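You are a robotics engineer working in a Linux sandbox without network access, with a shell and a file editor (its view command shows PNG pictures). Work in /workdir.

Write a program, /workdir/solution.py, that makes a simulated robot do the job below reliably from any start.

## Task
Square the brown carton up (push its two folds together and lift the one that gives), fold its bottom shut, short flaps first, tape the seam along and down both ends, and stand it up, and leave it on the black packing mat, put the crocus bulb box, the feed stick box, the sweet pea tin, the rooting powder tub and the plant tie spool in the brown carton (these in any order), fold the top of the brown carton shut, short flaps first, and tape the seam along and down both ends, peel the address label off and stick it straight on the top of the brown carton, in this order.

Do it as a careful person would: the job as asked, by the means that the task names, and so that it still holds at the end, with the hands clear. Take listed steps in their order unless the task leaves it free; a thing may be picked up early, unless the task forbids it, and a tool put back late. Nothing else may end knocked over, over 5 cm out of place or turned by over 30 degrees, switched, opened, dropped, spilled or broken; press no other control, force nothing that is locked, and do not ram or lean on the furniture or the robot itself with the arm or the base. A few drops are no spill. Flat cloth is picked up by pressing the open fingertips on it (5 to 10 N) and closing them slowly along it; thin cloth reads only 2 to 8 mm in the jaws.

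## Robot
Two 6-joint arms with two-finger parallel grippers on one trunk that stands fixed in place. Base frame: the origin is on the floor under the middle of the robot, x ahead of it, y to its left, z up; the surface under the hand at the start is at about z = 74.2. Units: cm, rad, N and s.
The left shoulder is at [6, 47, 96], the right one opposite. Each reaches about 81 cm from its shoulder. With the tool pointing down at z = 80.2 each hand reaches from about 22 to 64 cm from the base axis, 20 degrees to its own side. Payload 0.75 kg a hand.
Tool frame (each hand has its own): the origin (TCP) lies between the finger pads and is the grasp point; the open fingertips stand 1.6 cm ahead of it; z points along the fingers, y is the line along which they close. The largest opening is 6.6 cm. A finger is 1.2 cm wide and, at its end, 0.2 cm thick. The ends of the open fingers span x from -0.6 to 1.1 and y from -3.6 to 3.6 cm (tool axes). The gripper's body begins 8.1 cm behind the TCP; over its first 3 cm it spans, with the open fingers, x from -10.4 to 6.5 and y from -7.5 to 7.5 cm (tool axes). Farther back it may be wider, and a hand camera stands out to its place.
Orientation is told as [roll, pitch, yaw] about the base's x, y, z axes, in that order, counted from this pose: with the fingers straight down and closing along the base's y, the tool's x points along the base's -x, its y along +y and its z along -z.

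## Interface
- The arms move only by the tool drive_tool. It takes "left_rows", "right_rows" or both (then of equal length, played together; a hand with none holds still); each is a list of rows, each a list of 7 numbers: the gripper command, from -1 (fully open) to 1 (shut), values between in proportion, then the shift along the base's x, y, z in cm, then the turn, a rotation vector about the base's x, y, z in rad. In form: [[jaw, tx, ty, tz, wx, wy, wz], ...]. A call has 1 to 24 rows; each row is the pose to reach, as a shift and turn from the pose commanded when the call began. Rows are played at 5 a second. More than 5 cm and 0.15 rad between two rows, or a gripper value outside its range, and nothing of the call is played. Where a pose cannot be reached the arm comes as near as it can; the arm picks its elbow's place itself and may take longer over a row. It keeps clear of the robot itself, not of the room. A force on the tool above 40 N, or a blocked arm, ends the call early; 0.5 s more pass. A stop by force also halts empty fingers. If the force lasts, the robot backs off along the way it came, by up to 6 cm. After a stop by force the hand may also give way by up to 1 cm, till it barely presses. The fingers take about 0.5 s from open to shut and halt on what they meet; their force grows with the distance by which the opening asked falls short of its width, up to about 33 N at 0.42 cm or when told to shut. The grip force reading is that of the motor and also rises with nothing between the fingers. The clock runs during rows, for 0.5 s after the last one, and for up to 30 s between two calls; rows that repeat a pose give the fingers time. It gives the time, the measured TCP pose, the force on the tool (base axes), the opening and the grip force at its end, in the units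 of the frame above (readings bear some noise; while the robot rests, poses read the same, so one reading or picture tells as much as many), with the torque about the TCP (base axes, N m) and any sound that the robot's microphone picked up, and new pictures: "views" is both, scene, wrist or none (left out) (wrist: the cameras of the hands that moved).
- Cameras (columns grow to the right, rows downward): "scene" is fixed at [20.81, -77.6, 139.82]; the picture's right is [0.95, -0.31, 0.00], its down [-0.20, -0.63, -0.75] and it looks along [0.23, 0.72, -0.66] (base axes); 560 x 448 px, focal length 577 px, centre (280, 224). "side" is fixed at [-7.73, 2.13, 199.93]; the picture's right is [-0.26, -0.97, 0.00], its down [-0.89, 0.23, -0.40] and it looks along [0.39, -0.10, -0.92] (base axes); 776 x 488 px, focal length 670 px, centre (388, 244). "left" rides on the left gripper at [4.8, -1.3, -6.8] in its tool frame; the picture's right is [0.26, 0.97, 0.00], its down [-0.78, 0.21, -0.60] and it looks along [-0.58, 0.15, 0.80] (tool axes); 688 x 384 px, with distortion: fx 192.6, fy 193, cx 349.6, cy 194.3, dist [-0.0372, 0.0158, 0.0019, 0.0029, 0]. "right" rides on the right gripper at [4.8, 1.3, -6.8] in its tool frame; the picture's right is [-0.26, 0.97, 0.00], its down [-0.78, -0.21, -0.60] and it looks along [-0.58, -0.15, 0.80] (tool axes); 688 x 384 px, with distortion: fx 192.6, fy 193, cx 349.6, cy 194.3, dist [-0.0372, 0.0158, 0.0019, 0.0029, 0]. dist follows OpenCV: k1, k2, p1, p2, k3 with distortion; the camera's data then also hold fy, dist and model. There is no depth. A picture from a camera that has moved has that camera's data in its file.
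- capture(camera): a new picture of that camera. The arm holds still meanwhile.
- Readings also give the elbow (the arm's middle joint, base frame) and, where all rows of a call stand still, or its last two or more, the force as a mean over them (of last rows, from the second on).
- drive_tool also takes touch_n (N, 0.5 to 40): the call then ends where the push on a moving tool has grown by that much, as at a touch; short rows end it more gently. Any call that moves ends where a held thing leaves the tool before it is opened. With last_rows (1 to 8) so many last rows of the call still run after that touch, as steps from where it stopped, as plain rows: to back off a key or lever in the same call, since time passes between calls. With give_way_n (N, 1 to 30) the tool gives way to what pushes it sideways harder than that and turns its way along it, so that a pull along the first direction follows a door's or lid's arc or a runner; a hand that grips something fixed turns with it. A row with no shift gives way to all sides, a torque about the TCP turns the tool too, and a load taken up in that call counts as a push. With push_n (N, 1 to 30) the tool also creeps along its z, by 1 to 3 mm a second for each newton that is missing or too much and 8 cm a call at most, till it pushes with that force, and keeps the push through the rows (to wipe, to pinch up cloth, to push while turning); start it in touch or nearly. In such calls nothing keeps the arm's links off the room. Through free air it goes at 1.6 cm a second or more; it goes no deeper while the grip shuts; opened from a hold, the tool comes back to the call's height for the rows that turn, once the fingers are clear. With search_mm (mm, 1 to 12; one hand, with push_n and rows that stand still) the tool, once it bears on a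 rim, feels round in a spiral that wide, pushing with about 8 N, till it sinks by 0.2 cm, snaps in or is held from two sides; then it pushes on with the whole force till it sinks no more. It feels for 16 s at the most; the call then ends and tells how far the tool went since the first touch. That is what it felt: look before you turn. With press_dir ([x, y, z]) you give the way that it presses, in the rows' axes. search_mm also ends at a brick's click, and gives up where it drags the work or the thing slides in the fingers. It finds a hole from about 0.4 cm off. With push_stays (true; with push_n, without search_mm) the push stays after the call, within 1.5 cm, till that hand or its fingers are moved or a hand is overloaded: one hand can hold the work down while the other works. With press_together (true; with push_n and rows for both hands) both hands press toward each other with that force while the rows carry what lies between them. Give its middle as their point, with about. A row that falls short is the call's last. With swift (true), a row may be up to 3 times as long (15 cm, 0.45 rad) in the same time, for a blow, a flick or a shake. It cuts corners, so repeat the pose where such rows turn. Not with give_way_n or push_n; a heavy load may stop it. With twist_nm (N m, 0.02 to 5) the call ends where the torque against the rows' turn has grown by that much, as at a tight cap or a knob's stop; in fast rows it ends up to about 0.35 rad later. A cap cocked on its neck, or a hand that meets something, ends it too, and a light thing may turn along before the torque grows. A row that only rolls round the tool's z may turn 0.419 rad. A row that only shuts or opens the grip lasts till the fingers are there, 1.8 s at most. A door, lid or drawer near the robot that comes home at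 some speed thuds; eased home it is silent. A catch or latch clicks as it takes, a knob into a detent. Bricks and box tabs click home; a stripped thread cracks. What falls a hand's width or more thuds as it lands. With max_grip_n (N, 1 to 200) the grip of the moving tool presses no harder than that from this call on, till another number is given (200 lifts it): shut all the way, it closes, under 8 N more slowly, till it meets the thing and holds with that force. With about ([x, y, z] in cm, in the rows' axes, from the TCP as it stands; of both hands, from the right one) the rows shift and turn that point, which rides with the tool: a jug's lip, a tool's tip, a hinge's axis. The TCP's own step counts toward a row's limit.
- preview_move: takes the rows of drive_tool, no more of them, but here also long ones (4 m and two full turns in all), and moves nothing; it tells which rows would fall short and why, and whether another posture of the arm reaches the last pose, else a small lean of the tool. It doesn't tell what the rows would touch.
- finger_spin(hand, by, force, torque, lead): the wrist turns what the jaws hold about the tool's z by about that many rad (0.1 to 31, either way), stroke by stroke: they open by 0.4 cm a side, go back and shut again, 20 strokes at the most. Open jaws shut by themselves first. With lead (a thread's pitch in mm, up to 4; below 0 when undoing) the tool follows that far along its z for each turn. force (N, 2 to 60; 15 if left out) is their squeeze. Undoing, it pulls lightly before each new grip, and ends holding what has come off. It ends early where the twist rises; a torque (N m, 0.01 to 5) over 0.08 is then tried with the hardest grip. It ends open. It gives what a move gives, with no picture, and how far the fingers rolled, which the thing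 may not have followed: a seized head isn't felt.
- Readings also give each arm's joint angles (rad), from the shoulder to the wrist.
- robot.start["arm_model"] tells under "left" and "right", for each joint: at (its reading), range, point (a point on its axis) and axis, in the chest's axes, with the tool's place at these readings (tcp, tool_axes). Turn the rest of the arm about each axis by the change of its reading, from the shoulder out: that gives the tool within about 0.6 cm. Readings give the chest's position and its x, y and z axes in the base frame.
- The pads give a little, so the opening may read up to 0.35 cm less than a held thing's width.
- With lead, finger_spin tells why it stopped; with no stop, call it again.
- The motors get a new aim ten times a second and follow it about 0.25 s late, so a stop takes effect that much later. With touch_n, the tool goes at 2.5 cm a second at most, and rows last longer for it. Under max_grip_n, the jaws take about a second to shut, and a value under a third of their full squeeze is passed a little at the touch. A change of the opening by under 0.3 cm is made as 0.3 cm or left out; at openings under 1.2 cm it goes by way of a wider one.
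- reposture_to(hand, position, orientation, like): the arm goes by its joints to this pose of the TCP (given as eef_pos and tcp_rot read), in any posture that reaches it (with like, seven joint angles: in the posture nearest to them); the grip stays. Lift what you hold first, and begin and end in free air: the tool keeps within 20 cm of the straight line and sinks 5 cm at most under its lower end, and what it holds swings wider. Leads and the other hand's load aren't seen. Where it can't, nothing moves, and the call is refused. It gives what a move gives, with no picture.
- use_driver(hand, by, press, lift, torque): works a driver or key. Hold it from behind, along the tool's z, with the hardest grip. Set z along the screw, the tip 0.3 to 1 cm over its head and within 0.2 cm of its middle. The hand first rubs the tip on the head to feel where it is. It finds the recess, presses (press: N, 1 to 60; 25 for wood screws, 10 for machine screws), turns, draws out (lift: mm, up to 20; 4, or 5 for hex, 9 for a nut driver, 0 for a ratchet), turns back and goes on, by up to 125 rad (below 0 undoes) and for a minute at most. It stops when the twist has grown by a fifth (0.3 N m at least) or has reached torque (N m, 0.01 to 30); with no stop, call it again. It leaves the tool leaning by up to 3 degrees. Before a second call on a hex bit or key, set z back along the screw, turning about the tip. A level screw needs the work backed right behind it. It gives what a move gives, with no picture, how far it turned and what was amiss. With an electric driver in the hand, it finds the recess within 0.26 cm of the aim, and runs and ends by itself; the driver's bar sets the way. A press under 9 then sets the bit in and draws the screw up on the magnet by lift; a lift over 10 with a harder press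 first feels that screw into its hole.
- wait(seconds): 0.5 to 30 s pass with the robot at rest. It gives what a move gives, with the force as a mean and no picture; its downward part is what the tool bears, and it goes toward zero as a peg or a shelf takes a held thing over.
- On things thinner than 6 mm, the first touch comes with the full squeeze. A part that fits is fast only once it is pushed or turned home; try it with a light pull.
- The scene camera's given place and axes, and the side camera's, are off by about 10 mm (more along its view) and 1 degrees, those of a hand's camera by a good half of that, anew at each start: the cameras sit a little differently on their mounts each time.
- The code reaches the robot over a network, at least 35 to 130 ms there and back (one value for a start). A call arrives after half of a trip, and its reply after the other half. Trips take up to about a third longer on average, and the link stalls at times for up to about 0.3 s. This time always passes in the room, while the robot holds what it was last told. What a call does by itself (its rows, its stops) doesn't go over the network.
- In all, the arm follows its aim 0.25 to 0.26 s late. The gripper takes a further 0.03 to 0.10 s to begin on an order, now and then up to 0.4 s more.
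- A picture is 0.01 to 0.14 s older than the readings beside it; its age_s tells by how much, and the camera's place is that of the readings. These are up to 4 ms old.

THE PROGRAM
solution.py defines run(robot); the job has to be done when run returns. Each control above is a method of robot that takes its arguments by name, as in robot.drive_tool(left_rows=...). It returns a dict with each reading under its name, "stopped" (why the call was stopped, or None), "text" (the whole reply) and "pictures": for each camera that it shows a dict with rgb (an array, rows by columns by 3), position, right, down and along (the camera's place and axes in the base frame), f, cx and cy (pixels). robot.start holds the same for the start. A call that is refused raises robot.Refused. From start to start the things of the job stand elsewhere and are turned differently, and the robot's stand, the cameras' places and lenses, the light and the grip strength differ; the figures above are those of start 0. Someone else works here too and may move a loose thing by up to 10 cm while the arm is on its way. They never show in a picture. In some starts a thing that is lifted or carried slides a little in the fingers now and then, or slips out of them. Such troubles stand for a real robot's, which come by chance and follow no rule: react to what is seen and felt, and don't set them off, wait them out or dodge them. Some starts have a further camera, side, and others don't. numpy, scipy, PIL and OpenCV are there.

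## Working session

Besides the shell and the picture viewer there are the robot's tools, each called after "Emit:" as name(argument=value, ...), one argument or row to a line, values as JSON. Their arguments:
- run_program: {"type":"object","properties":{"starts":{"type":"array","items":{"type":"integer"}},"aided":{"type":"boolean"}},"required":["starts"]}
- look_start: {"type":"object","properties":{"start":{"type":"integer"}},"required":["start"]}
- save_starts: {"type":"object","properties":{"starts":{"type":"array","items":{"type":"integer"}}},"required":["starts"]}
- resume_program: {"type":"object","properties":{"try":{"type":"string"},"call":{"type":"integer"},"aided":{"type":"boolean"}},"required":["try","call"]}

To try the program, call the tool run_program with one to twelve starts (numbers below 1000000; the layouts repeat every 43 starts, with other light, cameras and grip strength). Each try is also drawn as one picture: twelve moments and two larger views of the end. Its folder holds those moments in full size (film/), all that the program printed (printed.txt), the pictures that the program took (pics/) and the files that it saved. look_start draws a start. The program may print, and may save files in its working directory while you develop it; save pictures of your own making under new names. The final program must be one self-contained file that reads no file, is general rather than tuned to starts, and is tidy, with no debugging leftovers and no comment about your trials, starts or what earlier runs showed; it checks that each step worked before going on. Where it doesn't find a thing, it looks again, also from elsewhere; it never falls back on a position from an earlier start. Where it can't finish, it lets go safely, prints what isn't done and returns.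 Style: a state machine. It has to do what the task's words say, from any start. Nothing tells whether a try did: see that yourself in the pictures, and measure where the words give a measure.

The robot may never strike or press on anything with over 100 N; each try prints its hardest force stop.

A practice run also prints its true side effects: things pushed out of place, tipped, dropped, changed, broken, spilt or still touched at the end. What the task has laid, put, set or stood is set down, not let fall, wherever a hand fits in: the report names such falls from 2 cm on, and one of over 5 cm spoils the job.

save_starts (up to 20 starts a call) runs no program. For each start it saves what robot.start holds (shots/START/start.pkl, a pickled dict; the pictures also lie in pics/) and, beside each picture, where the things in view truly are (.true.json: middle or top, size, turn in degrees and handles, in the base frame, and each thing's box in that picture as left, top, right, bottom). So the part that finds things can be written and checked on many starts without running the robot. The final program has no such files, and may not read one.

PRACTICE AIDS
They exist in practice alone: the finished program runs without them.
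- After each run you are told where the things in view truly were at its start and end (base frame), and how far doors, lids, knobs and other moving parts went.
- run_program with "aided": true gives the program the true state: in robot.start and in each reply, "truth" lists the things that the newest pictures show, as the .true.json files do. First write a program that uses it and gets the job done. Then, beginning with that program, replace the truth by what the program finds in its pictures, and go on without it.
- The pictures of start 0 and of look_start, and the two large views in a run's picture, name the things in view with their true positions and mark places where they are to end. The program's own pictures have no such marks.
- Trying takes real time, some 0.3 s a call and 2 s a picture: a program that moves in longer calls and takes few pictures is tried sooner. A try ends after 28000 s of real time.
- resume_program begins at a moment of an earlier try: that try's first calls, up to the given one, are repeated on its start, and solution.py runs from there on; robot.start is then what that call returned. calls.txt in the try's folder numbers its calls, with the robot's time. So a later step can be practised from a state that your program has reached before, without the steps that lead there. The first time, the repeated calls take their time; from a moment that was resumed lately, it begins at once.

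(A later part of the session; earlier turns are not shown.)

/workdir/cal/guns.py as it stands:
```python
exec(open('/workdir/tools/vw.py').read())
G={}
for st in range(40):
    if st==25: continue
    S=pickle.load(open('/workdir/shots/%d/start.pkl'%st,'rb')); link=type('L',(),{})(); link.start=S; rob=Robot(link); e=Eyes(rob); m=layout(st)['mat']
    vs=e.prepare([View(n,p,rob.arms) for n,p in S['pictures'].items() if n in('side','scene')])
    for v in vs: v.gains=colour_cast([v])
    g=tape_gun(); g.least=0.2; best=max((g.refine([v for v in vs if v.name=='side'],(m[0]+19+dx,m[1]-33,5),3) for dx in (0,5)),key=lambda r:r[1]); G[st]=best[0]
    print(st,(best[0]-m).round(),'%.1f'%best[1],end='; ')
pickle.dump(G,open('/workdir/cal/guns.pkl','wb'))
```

Emit:
run_program(
  starts=[61,146,150,137,151,143],
  aided=true,
)

```text
start 61: the program ran to its end; ended at 294 s after 160 calls; force stops 0; side effects: none; picture: runs/211_start61/film.png
truly, at the start (base frame, cm): brown carton middle [37.6, -15.1, 74.4], turned -87.0 degrees; black packing mat top [43.5, -17.0, 74.2], turned 90.0 degrees; crocus bulb box middle [37.7, 21.1, 76.0], turned -90.0 degrees; brown carton inside top [33.1, -15.3, 82.0], turned -87.0 degrees; feed stick box middle [53.8, 15.9, 75.2], turned -87.0 degrees; sweet pea tin middle [33.1, 8.0, 75.2], turned 76.0 degrees; rooting powder tub middle [62.7, 11.5, 76.0], turned -163.0 degrees; plant tie spool middle [60.3, -6.4, 76.1], turned 158.0 degrees; address label middle [69.7, -31.1, 81.5], turned -91.0 degrees; brown carton back wall middle [38.4, -30.1, 75.3], turned to 178.0 degrees (shut 90.0, open 0.0); brown carton back bottom flap middle [29.5, -30.5, 75.3], turned to 0.0 degrees (shut 90.0, open 0.0);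 brown carton front bottom flap middle [28.7, -15.6, 74.4], turned to 0.0 degrees (shut 90.0, open 0.0); brown carton left wall middle [37.4, -11.6, 75.0], turned to 2.0 degrees (shut 90.0, open 0.0); brown carton left bottom flap middle [28.9, -12.1, 75.0], turned to 0.0 degrees (shut 90.0, open 0.0); brown carton back top flap middle [47.3, -29.6, 75.3], turned to 0.0 degrees (shut 90.0, open 0.0); brown carton front top flap middle [46.4, -14.6, 74.4], turned to 0.0 degrees (shut 90.0, open 0.0)
truly, at the end (base frame, cm): brown carton middle [37.6, -15.1, 74.4], turned -87.0 degrees; black packing mat top [43.5, -17.0, 74.2], turned 90.0 degrees; crocus bulb box middle [37.7, 21.1, 76.0], turned -90.0 degrees; brown carton inside top [33.1, -15.3, 82.0], turned -87.0 degrees; feed stick box middle [53.8, 15.9, 75.2], turned -87.0 degrees; sweet pea tin middle [33.1, 8.0, 75.2], turned 76.0 degrees; rooting powder tub middle [62.7, 11.5, 76.0], turned -163.0 degrees; plant tie spool middle [60.3, -6.4, 76.1], turned 158.0 degrees; address label middle [69.7, -31.1, 81.5], turned -91.0 degrees; red tape gun middle [44.8, -48.3, 76.9], turned 8.0 degrees; brown carton right wall middle [38.6, -33.6, 74.6], turned to 2.0 degrees (shut 90.0, open 0.0); brown carton back top flap middle [47.3, -29.6, 75.3], turned to 0.0 degrees (shut 90.0, open 0.0); brown carton back wall middle [38.4, -30.1, 75.3], turned to 178.0 degrees (shut 90.0, open 0.0); brown carton right bottom flap middle [30.1, -34.0, 74.6], turned to -0.0 degrees (shut 90.0, open 0.0); brown carton back bottom flap middle [29.5, -30.5, 75.3], turned to 0.0 degrees (shut 90.0, open 0.0); cream windowsill pot middle [46.0, -84.0, 79.0], turned -75.0 degrees
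truly, parts that move: brown carton back wall turns from 90 (shut) to 0 (open) degrees: 178 at the start, 178 to 178 on the way, 178 at the end; brown carton back bottom flap turns from 90 (shut) to 0 (open) degrees: 0 at the start, 0 to 0 on the way, 0 at the end; brown carton front bottom flap turns from 90 (shut) to 0 (open) degrees: 0 at the start, 0 to 0 on the way, 0 at the end; brown carton left wall turns from 90 (shut) to 0 (open) degrees: 2 at the start, 2 to 2 on the way, 2 at the end; brown carton left bottom flap turns from 90 (shut) to 0 (open) degrees: 0 at the start, 0 to 0 on the way, 0 at the end; brown carton back top flap turns from 90 (shut) to 0 (open) degrees: 0 at the start, 0 to 0 on the way, 0 at the end; brown carton front top flap turns from 90 (shut) to 0 (open) degrees: 0 at the start, 0 to 0 on the way, 0 at the end; brown carton left top flap turns from 90 (shut) to 0 (open) degrees: 0 at the start, 0 to 0 on the way, 0 at the end
19:54:57 end #160 t294 real 291

start 146: the program ran to its end; ended at 286 s after 163 calls; force stops 0; side effects: none; picture: runs/211_start146/film.png
truly, at the start (base frame, cm): brown carton middle [43.5, -14.5, 74.4], turned -90.0 degrees; black packing mat top [43.5, -22.0, 74.2], turned 90.0 degrees; crocus bulb box middle [36.0, 7.0, 76.0], turned -87.0 degrees; brown carton inside top [39.0, -14.5, 82.0], turned -90.0 degrees; feed stick box middle [44.6, 16.6, 75.2], turned 74.0 degrees; sweet pea tin middle [60.1, 10.6, 75.1], turned 23.0 degrees; rooting powder tub middle [37.4, 16.3, 76.0], turned 176.0 degrees; plant tie spool middle [48.0, 5.6, 76.0], turned 43.0 degrees; address label middle [66.5, -32.0, 81.5], turned -90.0 degrees; hanging planter middle [62.0, 26.0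, 121.1], turned 90.0 degrees; brown carton left bottom flap middle [35.0, -11.0, 75.0], turned to 0.0 degrees (shut 90.0, open 0.0); brown carton front bottom flap middle [34.6, -14.5, 74.4], turned to 0.0 degrees (shut 90.0, open 0.0); brown carton back bottom flap middle [34.6, -29.5, 75.3], turned to 0.0 degrees (shut 90.0, open 0.0); brown carton left wall middle [43.5, -11.0, 75.0], turned to 2.0 degrees (shut 90.0, open 0.0); brown carton back wall middle [43.5, -29.5, 75.3], turned to 178.0 degrees (shut 90.0, open 0.0); brown carton left top flap middle [52.0, -11.0, 75.0], turned to 0.0 degrees (shut 90.0, open 0.0)
truly, at the end (base frame, cm): brown carton middle [43.5, -14.5, 74.4], turned -90.0 degrees; black packing mat top [43.5, -22.0, 74.2], turned 90.0 degrees; crocus bulb box middle [36.0, 7.0, 76.0], turned -87.0 degrees; brown carton inside top [39.0, -14.5, 82.0], turned -90.0 degrees; feed stick box middle [44.6, 16.6, 75.2], turned 74.0 degrees; sweet pea tin middle [60.1, 10.6, 75.1], turned 23.0 degrees; rooting powder tub middle [37.4, 16.3, 76.0], turned 176.0 degrees; plant tie spool middle [48.0, 5.6, 76.0], turned 43.0 degrees; address label middle [66.5, -32.0, 81.5], turned -90.0 degrees; red tape gun middle [47.9, -51.3, 76.9], turned 5.0 degrees; brown carton right wall middle [43.5, -33.0, 74.6], turned to 2.0 degrees (shut 90.0, open 0.0); brown carton right top flap middle [52.0, -33.0, 74.6], turned to -0.0 degrees (shut 90.0, open 0.0); brown carton back wall middle [43.5, -29.5, 75.3], turned to 178.0 degrees (shut 90.0, open 0.0); brown carton right bottom flap middle [35.0, -33.0, 74.6], turned to -0.0 degrees (shut 90.0, open 0.0); brown carton back top flap middle [52.4, -29.5, 75.3], turned to 0.0 degrees (shut 90.0, open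 0.0); brown carton back bottom flap middle [34.6, -29.5, 75.3], turned to 0.0 degrees (shut 90.0, open 0.0)
truly, parts that move: brown carton left bottom flap turns from 90 (shut) to 0 (open) degrees: 0 at the start, 0 to 0 on the way, 0 at the end; brown carton front bottom flap turns from 90 (shut) to 0 (open) degrees: 0 at the start, 0 to 0 on the way, 0 at the end; brown carton back bottom flap turns from 90 (shut) to 0 (open) degrees: 0 at the start, 0 to 0 on the way, 0 at the end; brown carton left wall turns from 90 (shut) to 0 (open) degrees: 2 at the start, 2 to 2 on the way, 2 at the end; brown carton back wall turns from 90 (shut) to 0 (open) degrees: 178 at the start, 178 to 178 on the way, 178 at the end; brown carton left top flap turns from 90 (shut) to 0 (open) degrees: 0 at the start, 0 to 0 on the way, 0 at the end; brown carton back top flap turns from 90 (shut) to 0 (open) degrees: 0 at the start, 0 to 0 on the way, 0 at the end; brown carton front top flap turns from 90 (shut) to 0 (open) degrees: 0 at the start, 0 to 0 on the way, 0 at the end
19:54:56 end #163 t286 real 282

start 150: the program ran to its end; ended at 290 s after 159 calls; force stops 0; side effects: none; picture: runs/211_start150/film.png
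truly, at the start (base frame, cm): brown carton middle [38.5, 0.5, 74.4], turned -90.0 degrees; black packing mat top [38.5, -7.0, 74.2], turned 90.0 degrees; crocus bulb box middle [33.4, 27.2, 76.0], turned -89.0 degrees; brown carton inside top [34.0, 0.5, 82.0], turned -90.0 degrees; feed stick box middle [42.5, 24.8, 75.2], turned -70.0 degrees; sweet pea tin middle [54.4, 19.2, 75.1], turned -37.0 degrees; rooting powder tub middle [56.6, 27.4, 76.0], turned -85.0 degrees; plant tie spool middle [56.5, 3.4, 76.0], turned 29.0 degrees; address label middle [61.5, -17.0, 81.5], turned -90.0 degrees; brown carton back bottom flap middle [29.6, -14.5, 75.3], turned to 0.0 degrees (shut 90.0, open 0.0); brown carton back wall middle [38.5, -14.5, 75.3], turned to 178.0 degrees (shut 90.0, open 0.0); brown carton left wall middle [38.5, 4.0, 75.0], turned to 2.0 degrees (shut 90.0, open 0.0); brown carton front bottom flap middle [29.6, 0.5, 74.4], turned to 0.0 degrees (shut 90.0, open 0.0); brown carton left bottom flap middle [30.0, 4.0, 75.0], turned to 0.0 degrees (shut 90.0, open 0.0); hanging planter middle [57.0, 41.0, 121.1], turned 90.0 degrees; brown carton back top flap middle [47.4, -14.5, 75.3], turned to 0.0 degrees (shut 90.0, open 0.0)
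truly, at the end (base frame, cm): brown carton middle [38.5, 0.5, 74.4], turned -90.0 degrees; black packing mat top [38.5, -7.0, 74.2], turned 90.0 degrees; crocus bulb box middle [33.4, 27.2, 76.0], turned -89.0 degrees; brown carton inside top [34.0, 0.5, 82.0], turned -90.0 degrees; feed stick box middle [42.5, 24.8, 75.2], turned -70.0 degrees; sweet pea tin middle [54.4, 19.2, 75.1], turned -37.0 degrees; rooting powder tub middle [56.6, 27.4, 76.0], turned -85.0 degrees; plant tie spool middle [56.5, 3.4, 76.0], turned 29.0 degrees; address label middle [61.5, -17.0, 81.5], turned -90.0 degrees; red tape gun middle [43.1, -36.2, 76.9], turned 4.0 degrees; brown carton right wall middle [38.5, -18.0, 74.6], turned to 2.0 degrees (shut 90.0, open 0.0); brown carton right top flap middle [47.0, -18.0, 74.6], turned to -0.0 degrees (shut 90.0, open 0.0); hanging planter middle [57.0, 41.0, 121.1], turned 90.0 degrees; brown carton back wall middle [38.5, -14.5, 75.3], turned to 178.0 degrees (shut 90.0, open 0.0); brown carton right bottom flap middle [30.0, -18.0, 74.6], turned to -0.0 degrees (shut 90.0, open 0.0); brown carton back top flap middle [47.4, -14.5, 75.3], turned to 0.0 degrees (shut 90.0, open 0.0)
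truly, parts that move: brown carton back bottom flap turns from 90 (shut) to 0 (open) degrees: 0 at the start, 0 to 0 on the way, 0 at the end; brown carton back wall turns from 90 (shut) to 0 (open) degrees: 178 at the start, 178 to 178 on the way, 178 at the end; brown carton left wall turns from 90 (shut) to 0 (open) degrees: 2 at the start, 2 to 2 on the way, 2 at the end; brown carton front bottom flap turns from 90 (shut) to 0 (open) degrees: 0 at the start, 0 to 0 on the way, 0 at the end; brown carton left bottom flap turns from 90 (shut) to 0 (open) degrees: 0 at the start, 0 to 0 on the way, 0 at the end; brown carton back top flap turns from 90 (shut) to 0 (open) degrees: 0 at the start, 0 to 0 on the way, 0 at the end; brown carton left top flap turns from 90 (shut) to 0 (open) degrees: 0 at the start, 0 to 0 on the way, 0 at the end; brown carton right bottom flap turns from 90 (shut) to 0 (open) degrees: -0 at the start, -0 to -0 on the way, -0 at the end
19:54:57 end #159 t289 real 284

start 137: the program ran to its end; ended at 287 s after 161 calls; force stops 0; side effects: none; picture: runs/211_start137/film.png
truly, at the start (base frame, cm): brown carton middle [43.5, 0.5, 74.4], turned -90.0 degrees; black packing mat top [43.5, -7.0, 74.2], turned 90.0 degrees; crocus bulb box middle [33.1, 24.5, 76.0], turned 45.0 degrees; brown carton inside top [39.0, 0.5, 82.0], turned -90.0 degrees; feed stick box middle [45.0, 22.5, 75.2], turned -87.0 degrees; sweet pea tin middle [62.1, 8.4, 75.1], turned -88.0 degrees; rooting powder tub middle [61.2, 18.4, 76.0], turned -54.0 degrees; plant tie spool middle [61.0, 26.7, 76.0], turned -120.0 degrees; address label middle [66.5, -17.0, 81.5], turned -90.0 degrees; hanging planter middle [62.0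, 41.0, 121.1], turned 90.0 degrees; brown carton back bottom flap middle [34.6, -14.5, 75.3], turned to 0.0 degrees (shut 90.0, open 0.0); brown carton front bottom flap middle [34.6, 0.5, 74.4], turned to 0.0 degrees (shut 90.0, open 0.0); brown carton left bottom flap middle [35.0, 4.0, 75.0], turned to 0.0 degrees (shut 90.0, open 0.0); brown carton back wall middle [43.5, -14.5, 75.3], turned to 178.0 degrees (shut 90.0, open 0.0); brown carton left wall middle [43.5, 4.0, 75.0], turned to 2.0 degrees (shut 90.0, open 0.0); brown carton back top flap middle [52.4, -14.5, 75.3], turned to 0.0 degrees (shut 90.0, open 0.0)
truly, at the end (base frame, cm): black packing mat top [43.5, -7.0, 74.2], turned 90.0 degrees; crocus bulb box middle [33.1, 24.5, 76.0], turned 45.0 degrees; brown carton inside top [39.0, 0.5, 82.0], turned -90.0 degrees; feed stick box middle [45.0, 22.5, 75.2], turned -87.0 degrees; sweet pea tin middle [62.1, 8.4, 75.1], turned -88.0 degrees; rooting powder tub middle [61.2, 18.4, 76.0], turned -54.0 degrees; plant tie spool middle [61.0, 26.7, 76.0], turned -120.0 degrees; address label middle [66.5, -17.0, 81.5], turned -90.0 degrees; red tape gun middle [47.7, -35.7, 76.9], turned 1.0 degrees; brown carton right wall middle [43.5, -18.0, 74.6], turned to 2.0 degrees (shut 90.0, open 0.0); brown carton right top flap middle [52.0, -18.0, 74.6], turned to -0.0 degrees (shut 90.0, open 0.0); brown carton back wall middle [43.5, -14.5, 75.3], turned to 178.0 degrees (shut 90.0, open 0.0); brown carton right bottom flap middle [35.0, -18.0, 74.6], turned to -0.0 degrees (shut 90.0, open 0.0); brown carton back top flap middle [52.4, -14.5, 75.3], turned to 0.0 degrees (shut 90.0, open 0.0); brown carton back bottom flap middle [34.6, -14.5, 75.3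], turned to 0.0 degrees (shut 90.0, open 0.0); label feeder middle [69.1, -17.0, 77.7], turned -90.0 degrees
truly, parts that move: brown carton back bottom flap turns from 90 (shut) to 0 (open) degrees: 0 at the start, 0 to 0 on the way, 0 at the end; brown carton front bottom flap turns from 90 (shut) to 0 (open) degrees: 0 at the start, 0 to 0 on the way, 0 at the end; brown carton left bottom flap turns from 90 (shut) to 0 (open) degrees: 0 at the start, 0 to 0 on the way, 0 at the end; brown carton back wall turns from 90 (shut) to 0 (open) degrees: 178 at the start, 178 to 178 on the way, 178 at the end; brown carton left wall turns from 90 (shut) to 0 (open) degrees: 2 at the start, 2 to 2 on the way, 2 at the end; brown carton back top flap turns from 90 (shut) to 0 (open) degrees: 0 at the start, 0 to 0 on the way, 0 at the end; brown carton left top flap turns from 90 (shut) to 0 (open) degrees: 0 at the start, 0 to 0 on the way, 0 at the end; brown carton right bottom flap turns from 90 (shut) to 0 (open) degrees: -0 at the start, -0 to -0 on the way, -0 at the end
19:55:11 end #161 t287 real 278

start 151: the program ran to its end; ended at 287 s after 160 calls; force stops 0; side effects: none; picture: runs/211_start151/film.png
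truly, at the start (base frame, cm): brown carton middle [39.0, -18.5, 74.4], turned -77.0 degrees; black packing mat top [43.5, -22.0, 74.2], turned 90.0 degrees; crocus bulb box middle [35.1, 5.3, 76.1], turned 107.0 degrees; brown carton inside top [34.7, -19.5, 82.0], turned -77.0 degrees; feed stick box middle [43.7, 9.3, 75.2], turned 100.0 degrees; sweet pea tin middle [41.7, 21.9, 75.1], turned -169.0 degrees; rooting powder tub middle [55.5, 11.0, 76.0], turned -141.0 degrees; plant tie spool middle [63.8, 11.4, 76.0], turned -11.0 degrees; address label middle [68.7, -32.5, 81.5], turned -97.0 degrees; brown carton back bottom flap middle [33.8, -35.1, 75.3], turned to 0.0 degrees (shut 90.0, open 0.0); brown carton back wall middle [42.5, -33.1, 75.3], turned to 178.0 degrees (shut 90.0, open 0.0); brown carton front bottom flap middle [30.4, -20.5, 74.4], turned to 0.0 degrees (shut 90.0, open 0.0); brown carton left bottom flap middle [30.0, -17.0, 75.0], turned to 0.0 degrees (shut 90.0, open 0.0); brown carton left wall middle [38.2, -15.1, 75.0], turned to 2.0 degrees (shut 90.0, open 0.0); brown carton back top flap middle [51.1, -31.0, 75.3], turned to 0.0 degrees (shut 90.0, open 0.0); brown carton front top flap middle [47.7, -16.4, 74.4], turned to 0.0 degrees (shut 90.0, open 0.0)
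truly, at the end (base frame, cm): black packing mat top [43.5, -22.0, 74.2], turned 90.0 degrees; crocus bulb box middle [35.1, 5.3, 76.1], turned 107.0 degrees; brown carton inside top [34.7, -19.5, 82.0], turned -77.0 degrees; feed stick box middle [43.7, 9.3, 75.2], turned 100.0 degrees; sweet pea tin middle [41.7, 21.9, 75.1], turned -169.0 degrees; rooting powder tub middle [55.5, 11.0, 76.0], turned -141.0 degrees; plant tie spool middle [63.8, 11.4, 76.0], turned -11.0 degrees; address label middle [68.7, -32.5, 81.5], turned -97.0 degrees; red tape gun middle [49.6, -52.8, 76.9], turned -4.0 degrees; brown carton right wall middle [43.3, -36.5, 74.6], turned to 2.0 degrees (shut 90.0, open 0.0); brown carton right top flap middle [51.5, -34.5, 74.6], turned to -0.0 degrees (shut 90.0, open 0.0); brown carton right bottom flap middle [35.0, -38.4, 74.6], turned to -0.0 degrees (shut 90.0, open 0.0); brown carton back wall middle [42.5, -33.1, 75.3], turned to 178.0 degrees (shut 90.0, open 0.0); brown carton back top flap middle [51.1, -31.0, 75.3], turned to 0.0 degrees (shut 90.0, open 0.0); brown carton back bottom flap middle [33.8, -35.1, 75.3], turned to 0.0 degrees (shut 90.0, open 0.0); label feeder middle [71.3, -32.8, 77.7], turned -97.0 degrees
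truly, parts that move: brown carton back bottom flap turns from 90 (shut) to 0 (open) degrees: 0 at the start, 0 to 0 on the way, 0 at the end; brown carton back wall turns from 90 (shut) to 0 (open) degrees: 178 at the start, 178 to 178 on the way, 178 at the end; brown carton front bottom flap turns from 90 (shut) to 0 (open) degrees: 0 at the start, 0 to 0 on the way, 0 at the end; brown carton left bottom flap turns from 90 (shut) to 0 (open) degrees: 0 at the start, 0 to 0 on the way, 0 at the end; brown carton left wall turns from 90 (shut) to 0 (open) degrees: 2 at the start, 2 to 2 on the way, 2 at the end; brown carton back top flap turns from 90 (shut) to 0 (open) degrees: 0 at the start, 0 to 0 on the way, 0 at the end; brown carton front top flap turns from 90 (shut) to 0 (open) degrees: 0 at the start, 0 to 0 on the way, 0 at the end; brown carton left top flap turns from 90 (shut) to 0 (open) degrees: 0 at the start, 0 to 0 on the way, 0 at the end
19:54:56 end #160 t287 real 282

start 143: the program ran to its end; ended at 302 s after 167 calls; force stops 0; side effects: none; picture: runs/211_start143/film.png
truly, at the start (base frame, cm): brown carton middle [43.5, -9.5, 74.4], turned -90.0 degrees; black packing mat top [43.5, -17.0, 74.2], turned 90.0 degrees; crocus bulb box middle [32.5, 18.8, 76.0], turned -115.0 degrees; brown carton inside top [39.0, -9.5, 82.0], turned -90.0 degrees; feed stick box middle [45.0, 12.5, 75.2], turned -87.0 degrees; sweet pea tin middle [53.0, 8.1, 75.2], turned -117.0 degrees; rooting powder tub middle [64.0, -10.7, 76.0], turned -69.0 degrees; plant tie spool middle [61.9, 14.8, 76.0], turned -19.0 degrees; address label middle [66.5, -27.0, 81.5], turned -90.0 degrees; brown carton front bottom flap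 middle [34.6, -9.5, 74.4], turned to 0.0 degrees (shut 90.0, open 0.0); brown carton left bottom flap middle [35.0, -6.0, 75.0], turned to 0.0 degrees (shut 90.0, open 0.0); brown carton back bottom flap middle [34.6, -24.5, 75.3], turned to 0.0 degrees (shut 90.0, open 0.0); brown carton right bottom flap middle [35.0, -28.0, 74.6], turned to -0.0 degrees (shut 90.0, open 0.0); brown carton left wall middle [43.5, -6.0, 75.0], turned to 2.0 degrees (shut 90.0, open 0.0); brown carton back wall middle [43.5, -24.5, 75.3], turned to 178.0 degrees (shut 90.0, open 0.0); brown carton right wall middle [43.5, -28.0, 74.6], turned to 2.0 degrees (shut 90.0, open 0.0)
truly, at the end (base frame, cm): black packing mat top [43.5, -17.0, 74.2], turned 90.0 degrees; crocus bulb box middle [32.5, 18.8, 76.0], turned -115.0 degrees; brown carton inside top [39.0, -9.5, 82.0], turned -90.0 degrees; feed stick box middle [45.0, 12.5, 75.2], turned -87.0 degrees; sweet pea tin middle [53.0, 8.1, 75.2], turned -117.0 degrees; rooting powder tub middle [64.0, -10.7, 76.0], turned -69.0 degrees; plant tie spool middle [61.9, 14.8, 76.0], turned -19.0 degrees; address label middle [66.5, -27.0, 81.5], turned -90.0 degrees; red tape gun middle [48.0, -45.3, 76.9], turned 5.0 degrees; brown carton right wall middle [43.5, -28.0, 74.6], turned to 2.0 degrees (shut 90.0, open 0.0); brown carton right top flap middle [52.0, -28.0, 74.6], turned to -0.0 degrees (shut 90.0, open 0.0); brown carton back wall middle [43.5, -24.5, 75.3], turned to 178.0 degrees (shut 90.0, open 0.0); brown carton right bottom flap middle [35.0, -28.0, 74.6], turned to -0.0 degrees (shut 90.0, open 0.0); brown carton back top flap middle [52.4, -24.5, 75.3], turned to 0.0 degrees (shut 90.0, open 0.0); brown carton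 back bottom flap middle [34.6, -24.5, 75.3], turned to 0.0 degrees (shut 90.0, open 0.0); label feeder middle [69.1, -27.0, 77.7], turned -90.0 degrees
truly, parts that move: brown carton front bottom flap turns from 90 (shut) to 0 (open) degrees: 0 at the start, 0 to 0 on the way, 0 at the end; brown carton left bottom flap turns from 90 (shut) to 0 (open) degrees: 0 at the start, 0 to 0 on the way, 0 at the end; brown carton back bottom flap turns from 90 (shut) to 0 (open) degrees: 0 at the start, 0 to 0 on the way, 0 at the end; brown carton right bottom flap turns from 90 (shut) to 0 (open) degrees: -0 at the start, -0 to -0 on the way, -0 at the end; brown carton left wall turns from 90 (shut) to 0 (open) degrees: 2 at the start, 2 to 2 on the way, 2 at the end; brown carton back wall turns from 90 (shut) to 0 (open) degrees: 178 at the start, 178 to 178 on the way, 178 at the end; brown carton right wall turns from 90 (shut) to 0 (open) degrees: 2 at the start, 2 to 2 on the way, 2 at the end; brown carton back top flap turns from 90 (shut) to 0 (open) degrees: 0 at the start, 0 to 0 on the way, 0 at the end
19:55:11 end #167 t302 real 277
```

```bash
cd /workdir; ls runs | tail -20; grep -E "#V|fail|STOP" runs/211_start*/log.txt | cut -c1-260 | head -80
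```

```text
209_start142
209_start143
209_start144
209_start145
209_start146
209_start147
209_start148
209_start149
209_start150
209_start151
210_start146
210_start148
210_start150
210_start151
211_start137
211_start143
211_start146
211_start150
211_start151
211_start61
runs/211_start137/log.txt:#V0 #b x-4.3 z-0.6 L-0.1 w2.18 #o x-4.4 z-0.7 L0.5 dy-1.7 off[-0.2 -0.3 -0.1] #w x-4.5 z-1.5 L-2.5 dy-1.8 off[-0.2 -0.1  0.2] #UP x-4.3 z-1.5 L-1.9 w1.86
runs/211_start137/log.txt:#V1 #b x-4.4 z-0.8 L-0.3 w2.08 #o x-4.4 z-0.9 L0.5 dy-1.7 off[-0.2 -0.2  0.1] #w x-4.4 z-1.5 L-2.7 dy-1.7 off[-0.3 -0.1  0.3] #UP x-4.3 z-1.5 L-2.7 w1.86
runs/211_start137/log.txt:#V2 #b x-4.5 z-0.7 L-0.3 w2.08 #o x-4.4 z-1.0 L0.2 dy-1.6 off[-0.2 -0.3 -0. ] #w x-4.4 z-1.9 L-1.9 dy-1.7 off[-0.2 -0.1  0.3] #UP x-4.1 z-2.2 L1.3 w1.82
runs/211_start137/log.txt:#V3 #b x-4.4 z-0.8 L0.0 w2.08 #o x-4.4 z-0.7 L-0.1 dy-1.5 off[-0.2 -0.1  0.1] #w x-4.5 z-1.5 L-2.7 dy-1.6 off[-0.1  0.1  0.3] #UP x-4.4 z-1.5 L-2.5 w1.86
runs/211_start137/log.txt:#V4 #b x-4.5 z-0.6 L-0.4 w2.18 #o x-4.4 z0.5 L-1.8 dy-1.6 off[-0.1 -0.5 -0. ] #w x-4.6 z-0.7 L-4.0 dy-1.8 off[-0.  -0.3  0.1] #UP x-4.5 z-0.9 L-2.8 w1.98
runs/211_start137/log.txt:#V5 #b x-4.3 z-0.7 L-0.6 w2.08 #o x-4.4 z-0.9 L-0.2 dy-1.6 off[-0.2 -0.2  0.1] #w x-4.5 z-1.5 L-2.9 dy-1.7 off[-0.2 -0.1  0.4] #UP x-4.3 z-1.5 L-2.9 w1.82
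runs/211_start143/log.txt:#V0 #b x-4.9 z-0.1 L0.4 w2.20 #o x-4.7 z0.9 L-1.2 dy-1.7 off[-0.1 -0.1 -0.1] #w x-4.7 z-0.6 L-1.9 dy-1.9 off[0.  0.1 0. ] #UP x-4.7 z-0.7 L-1.1 w1.98
runs/211_start143/log.txt:#V1 #b x-4.9 z0.2 L-1.4 w2.20 #o x-4.9 z-0.2 L-0.6 dy-1.8 off[-0.1 -0.1 -0.2] #w x-4.5 z-1.9 L-1.3 dy-1.5 off[-0.1 -0.2  0.1] #UP x-4.4 z-1.9 L-1.3 w1.71
runs/211_start143/log.txt:#V2 #b x-4.9 z0.1 L-0.0 w2.20 #o x-4.7 z0.9 L-1.8 dy-1.6 off[-0.1 -0.1  0.1] #w x-4.8 z-0.5 L-2.8 dy-1.8 off[0.1 0.1 0.2] #UP x-4.6 z-0.6 L-1.8 w1.98
runs/211_start143/log.txt:#V3 #b x-4.8 z0.1 L0.1 w2.20 #o x-4.7 z0.1 L0.5 dy-1.5 off[-0.  -0.1 -0.1] #w x-4.6 z-1.3 L-0.5 dy-1.5 off[ 0.2 -0.2  0.1] #UP x-4.5 z-1.5 L0.7 w1.83
runs/211_start143/log.txt:#V4 #b x-4.8 z-0.0 L0.6 w2.20 #o x-4.7 z1.2 L-1.6 dy-1.7 off[-0.  -0.1 -0. ] #w x-4.8 z-0.0 L-1.8 dy-1.9 off[ 0.2  0.2 -0.2] #UP x-4.6 z-0.1 L-0.8 w2.17
runs/211_start143/log.txt:#V5 #b x-5.2 z-0.1 L1.4 w2.20 #o x-4.8 z1.3 L-0.8 dy-1.6 off[-0.   0.1 -0. ] #w x-5.2 z0.3 L-0.9 dy-1.8 off[ 0.4  0.5 -0.2] #UP x-5.2 z0.2 L0.4 w2.17
runs/211_start146/log.txt:#V0 #b x-4.7 z-0.7 L0.5 w2.16 #o x-4.6 z-0.5 L0.2 dy-1.6 off[-0.2 -0.1  0.1] #w x-4.8 z-1.4 L-1.4 dy-1.7 off[-0.   0.   0.2] #UP x-4.6 z-1.4 L-1.4 w1.87
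runs/211_start146/log.txt:#V1 #b x-4.8 z-0.7 L0.7 w2.18 #o x-4.7 z0.7 L-1.0 dy-1.8 off[-0.1  0.1 -0.1] #w x-4.8 z-0.8 L-1.6 dy-1.8 off[0.1 0.1 0.1] #UP x-4.6 z-1.0 L-1.2 w2.01
runs/211_start146/log.txt:#V2 #b x-4.6 z-0.7 L1.9 w2.16 #o x-4.4 z-0.1 L-0.2 dy-1.6 off[-0.3 -0.1  0.1] #w x-4.7 z-1.5 L-0.4 dy-1.7 off[-0.1  0.1  0. ] #UP x-4.5 z-1.6 L-0.3 w1.84
runs/211_start146/log.txt:#V3 #b x-4.8 z-0.6 L-0.2 w2.18 #o x-4.5 z-0.5 L-0.6 dy-1.5 off[-0.2  0.   0.1] #w x-4.6 z-1.8 L-1.3 dy-1.5 off[-0.1 -0.   0. ] #UP x-4.5 z-1.9 L-1.1 w1.80
runs/211_start146/log.txt:#V4 #b x-4.8 z0.5 L-2.9 w2.18 #o x-4.5 z0.7 L-3.2 dy-1.6 off[-0.2  0.   0.1] #w x-4.8 z-0.5 L-3.9 dy-1.9 off[0.1 0.2 0.1] #UP x-4.7 z-0.6 L-2.9 w2.18
runs/211_start146/log.txt:#V5 #b x-4.7 z-0.6 L0.5 w2.18 #o x-4.5 z-0.5 L0.3 dy-1.6 off[-0.2  0.   0.1] #w x-4.6 z-1.5 L-0.8 dy-1.6 off[-0.   0.1  0.1] #UP x-4.5 z-1.6 L0.1 w1.85
runs/211_start150/log.txt:#V0 #b x-4.5 z-1.1 L-1.2 w2.19 #o x-4.5 z-0.9 L-2.1 dy-1.6 off[-0.1 -0.4  0.1] #w x-4.6 z-1.4 L-5.7 dy-1.8 off[-0.1 -0.   0.3] #UP x-4.6 z-1.3 L-5.3 w2.02
runs/211_start150/log.txt:#V1 #b x-4.5 z-1.2 L-0.2 w2.09 #o x-4.5 z-1.3 L0.2 dy-1.9 off[-0.2 -0.2  0. ] #w x-4.4 z-1.6 L-5.1 dy-2.3 off[-0.2 -0.1  0.3] #UP x-4.3 z-1.8 L-3.5 w1.86
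runs/211_start150/log.txt:#V2 #b x-4.4 z-1.3 L-0.5 w2.09 #o x-4.3 z-1.3 L-0.4 dy-1.6 off[-0.2 -0.4  0.1] #w x-4.5 z-2.0 L-2.8 dy-1.7 off[-0.2 -0.1  0.2] #UP x-4.4 z-1.9 L-3.3 w1.86
runs/211_start150/log.txt:#V3 #b x-4.4 z-1.2 L-0.9 w2.09 #o x-4.4 z-1.4 L-0.6 dy-1.5 off[-0.1 -0.1  0. ] #w x-4.4 z-2.7 L-1.8 dy-1.6 off[-0.1 -0.1  0.1] #UP x-4.1 z-3.0 L1.8 w1.75
runs/211_start150/log.txt:#V4 #b x-4.4 z-1.3 L-0.4 w2.09 #o x-4.4 z-1.3 L-0.6 dy-1.6 off[-0.2 -0.3  0. ] #w x-4.4 z-1.9 L-3.7 dy-1.6 off[-0.2 -0.1  0.3] #UP x-4.3 z-1.9 L-3.5 w1.84
runs/211_start150/log.txt:#V5 #b x-4.4 z-1.2 L-1.1 w2.09 #o x-4.3 z-1.5 L-0.3 dy-1.5 off[-0.3 -0.3  0.1] #w x-4.5 z-1.9 L-2.6 dy-1.6 off[-0.1 -0.2  0.3] #UP x-4.3 z-2.1 L-1.4 w1.84
runs/211_start151/log.txt:#V0 #b x-4.5 z-1.3 L0.1 w2.10 #o x-4.5 z-1.5 L0.0 dy-1.7 off[-0.2 -0.4  0.1] #w x-4.5 z-1.7 L-4.1 dy-1.8 off[-0.3  0.1  0.4] #UP x-4.3 z-1.9 L-2.2 w1.86
runs/211_start151/log.txt:#V1 #b x-4.4 z-1.3 L-0.4 w2.08 #o x-4.4 z-1.3 L0.1 dy-1.8 off[-0.2 -0.3 -0. ] #w x-4.5 z-1.9 L-3.2 dy-1.9 off[-0.2 -0.1  0.2] #UP x-4.3 z-1.8 L-2.2 w1.86
runs/211_start151/log.txt:#V2 #b x-4.4 z-1.3 L-0.8 w2.08 #o x-4.4 z-1.4 L-0.5 dy-1.5 off[-0.3 -0.2 -0. ] #w x-4.5 z-2.1 L-2.3 dy-1.5 off[-0.2 -0.3  0. ] #UP x-4.3 z-2.4 L1.1 w2.37
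runs/211_start151/log.txt:#V3 #b x-4.4 z-1.3 L-0.9 w2.08 #o x-4.5 z-1.4 L-0.3 dy-1.6 off[-0.1 -0.2  0. ] #w x-4.5 z-2.1 L-2.8 dy-1.6 off[-0.2 -0.   0.2] #UP x-4.3 z-2.0 L-3.1 w1.84
runs/211_start151/log.txt:#V4 #b x-4.4 z-1.3 L0.5 w2.16 #o x-4.5 z-0.8 L-0.4 dy-1.7 off[-0.2 -0.2  0.1] #w x-4.5 z-1.3 L-3.2 dy-1.9 off[-0.1 -0.   0.3] #UP x-4.5 z-1.4 L-2.6 w2.03
runs/211_start151/log.txt:#V5 #b x-4.4 z-1.3 L0.0 w2.10 #o x-4.4 z-1.3 L-0.6 dy-1.4 off[-0.3 -0.5  0.1] #w x-4.4 z-1.9 L-2.4 dy-1.7 off[-0.2 -0.3  0.2] #UP x-3.8 z-3.0 L9.6 w1.98
runs/211_start61/log.txt:#V0 #b x-4.4 z-1.1 L-0.5 w2.10 #o x-4.4 z-1.1 L-0.2 dy-1.6 off[-0.2 -0.3  0. ] #w x-4.5 z-1.7 L-3.7 dy-1.7 off[-0.2 -0.2  0.3] #UP x-4.2 z-1.8 L-1.7 w1.83
runs/211_start61/log.txt:#V1 #b x-4.3 z-1.1 L-0.6 w2.07 #o x-4.4 z-1.2 L-0.3 dy-1.7 off[-0.2 -0.2  0. ] #w x-4.3 z-1.7 L-3.3 dy-1.8 off[-0.3 -0.2  0.3] #UP x-4.3 z-1.8 L-2.7 w1.86
runs/211_start61/log.txt:#V2 #b x-4.4 z-1.0 L-1.3 w2.10 #o x-4.4 z-1.2 L-0.4 dy-1.7 off[-0.1 -0.2  0. ] #w x-4.3 z-2.4 L-2.5 dy-1.7 off[-0.2 -0.2  0.3] #UP x-4.1 z-2.8 L1.6 w1.74
runs/211_start61/log.txt:#V3 #b x-4.3 z-1.0 L-0.8 w2.07 #o x-4.3 z-1.3 L-0.1 dy-1.5 off[-0.3 -0.2  0. ] #w x-4.3 z-2.3 L-2.3 dy-1.5 off[-0.2 -0.2  0.3] #UP x-4.1 z-2.7 L1.1 w1.74
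runs/211_start61/log.txt:#V4 #b x-4.3 z-1.0 L-1.0 w2.07 #o x-4.4 z-1.6 L0.5 dy-1.8 off[-0.3 -0.3 -0.1] #w x-4.4 z-2.1 L-3.3 dy-1.5 off[-0.2 -0.3  0.3] #UP x-4.2 z-2.3 L-1.4 w1.80
runs/211_start61/log.txt:#V5 #b x-4.3 z-1.1 L-0.5 w2.07 #o x-4.3 z-1.1 L-0.5 dy-1.7 off[-0.3 -0.2  0.1] #w x-4.4 z-1.8 L-2.5 dy-1.7 off[-0.2 -0.2  0.2] #UP x-4.3 z-1.8 L-1.8 w1.86
```

```bash
cd /workdir; cat tmp/guns.py; wc -l src/*; grep -n "def " src/70_job.py
```

```text
def ih(tag):
    LINK.capture(camera='right') if tag=='b' else None; g=T('red tape gun'); R=JOB.right
    if not g: return print('#',tag,'-',end=' ')
    h=(vec(*g['handles'][0])-R.p)@R.tool; c=(vec(*g['centre'])-R.p)@R.tool; d=c-h
    print('#%s x%.1f z%.1f L%.1f'%(tag,h[0],h[2],np.degrees((d[2]-0.23)/9.35)),('dy%.1f off%s'%(d[1],(R.at-R.wanted)@R.tool) if tag in 'ow' else 'w%.2f'%R.width),end='\n' if tag=='UP' else ' ')
VARIANTS=[(2.8,0,1.2),(2.8,4,1.2),(3.2,4,1.2),(3.6,4,1.2),(3.2,0,1.2),(3.2,4,0.9)]
def regrip(self):
    robot, right = self.robot, self.right
    opening,extra,depth=VARIANTS[self.k]
    print('#V%d'%self.k,end=' '); ih('b')
    robot.set_opening(right, opening)
    ih('o')
    right.point, right.load = vec(ROLLER[0], 0, -0.8), (0.001, ZERO)
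    tool = gun_tool(CLOSING_YAW, BALANCED)
    low = max(0, (right.at - right.wanted) @ tool[:, 0] + 0.2)
    robot.move(right, *[(right.wanted + tool @ vec(along - low, 0, deeper*depth/1.2), tool) for along, deeper in
                        ((-0.6, 0.4), (0.6, 1), (-0.6, 1.4), (0.6, 1.3), *[(-0.7,1.2),(0.6,1.2)]*(extra//2), (0, 1.2))], step=0.7, touching=True)
    ih('w')
    robot.set_opening(right, 0, rows=2)
    right.point = ROLLER_END
Job.regrip=regrip
def x_guns(self):
    for self.k in range(len(VARIANTS)):
        try:
            self.take_gun(); ih('UP')
        except Failed as e: print('\n#fail',e)
        for _ in range(2):
            with suppress(Failed):
                if self.in_hand: self.put_gun_back()
    return 'done'
_sv=Job.survey
def survey(self):
    _sv(self); self.carton.pose[:2]=self.spot[:2]; return 'x_guns'
Job.survey=survey
   169 src/10_geometry.py
   272 src/20_arms.py
   157 src/30_routes.py
   224 src/40_cameras.py
   169 src/50_vision.py
   228 src/60_things.py
  1033 src/70_job.py
  2252 total
23:def gun_tool(yaw, tilt):
28:def label_tool(yaw, dip=22.0):
33:def astride(thing, place, turn, pitch, roll=0.0):
40:def survey_goal(arm, x, y, z, roll, pitch, yaw):
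46:def furniture(mat):
57:    def __init__(self, link):
72:    def note(self, thing):
75:    def viewpoint(self, arm, target, turn=0.0, distance=35.0):
80:    def look_at(self, target, turn=0.0, arms=None):
91:    def search(self, thing, views):
97:    def see(self, thing, views):
103:    def locate(self, thing, arms=None):
112:    def park(self, *arms):
117:    def survey(self):
152:    def at_fold(self, arm, pose, height=0.0, out=0.0, lean=14.0, along=0.0):
160:    def square_up(self):
167:    def centre_flat_carton(self):
173:        def room(pose, outs, *posture):
182:        def beside(arm, height, out=0.0, force=0.0, share=0.0):
204:    def press_folds(self, lean, height):
216:        def press(force, lift):
232:    def bend_over(self):
238:        def pin(angle):
242:        def corner(angle, down=0.0):
266:    def stand_on_top(self):
293:    def slide_carton(self, end):
298:        def on_wall(arm, share, force=0.0, out=0.0, up=0.0):
314:    def straighten(self):
322:    def fold_short_flaps(self):
334:    def fold_short_flap(self, which):
341:        def tool(lean):
344:        def on_edge(angle, force=0.0, up=0.0):
360:    def seal(self):
377:    def put_gun_away(self):
386:    def check_tape(self):
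396:    def fold_long_flaps(self):
403:        def on_flap(arm, angle, force=0.0, up=0.0, back=0.0, lever=5.8):
410:        def pushing(arm):
415:        def steadying(force=0.0, back=0.0):
438:    def turn_over(self):
447:        def at_corner(arm, middle, axes, pitch, force=10.0, out=0.0):
453:        def hold(steps, **options):
472:    def open_top(self):
477:        def in_flap(arm, angle, force=0.0, up=0.0):
496:    def swing_round(self):
501:        def on_wall(share, up):
521:    def grips(self, arm, thing, place, need, pitches=PITCHES, rolls=(0,), skip=()):
531:    def plan(self, arm, thing, places):
541:    def hover_over(self, arm, thing, grip):
556:    def pick_up(self, arm, thing, grip):
578:    def check_grip(self):
582:    def set_down(self, tip, tool, up=HOVER, width=None):
602:    def bring(self, arm, thing, places):
614:    def look_for(self, thing):
626:    def keep_out(self):
631:    def is_in_the_way(self, thing):
646:    def free_places(self, thing, shunned):
656:    def move_aside(self, thing, shunned=()):
663:    def clear_round(self, thing):
669:    def make_room(self):
678:    def pack(self):
701:    def rolling_up(self):
711:    def handle_roll(self):
713:        def spare(roll):
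717:    def at_handle(self, up=0.0, ahead=0.0, roll=None):
721:    def bend_right_wrist(self, bend):
731:    def hover_over_gun(self):
742:    def regrip(self):
754:    def take_gun(self):
779:    def seat_gun(self, along, ahead, swivel):
784:    def lay_gun_down(self):
797:    def put_gun_back(self):
808:    def on_seam(self, s, up, tilt, down=0.0):
813:    def roll(self, *stops):
820:    def feel_end(self, end, up, tilt):
833:    def tape_end(self, end, first, last):
838:        def on_wall(force, share=0.0, turn=0.0):
842:        def stroke(force, turn):
857:    def tape_seam(self):
861:        def roll(*stops):
864:        def goal(*stop):
867:        def steepest(s, up, tilts):
902:    def slide_over(self):
909:    def put_label_on(self):
921:    def peel_label(self):
941:    def lay_label(self):
960:    def on_label(self, s, n, up, opening=3.2):
964:    def press_label(self):
982:    def draw_back(self, arm):
994:    def free_hands(self):
1013:    def step(self, state):
1027:def run(robot):
```

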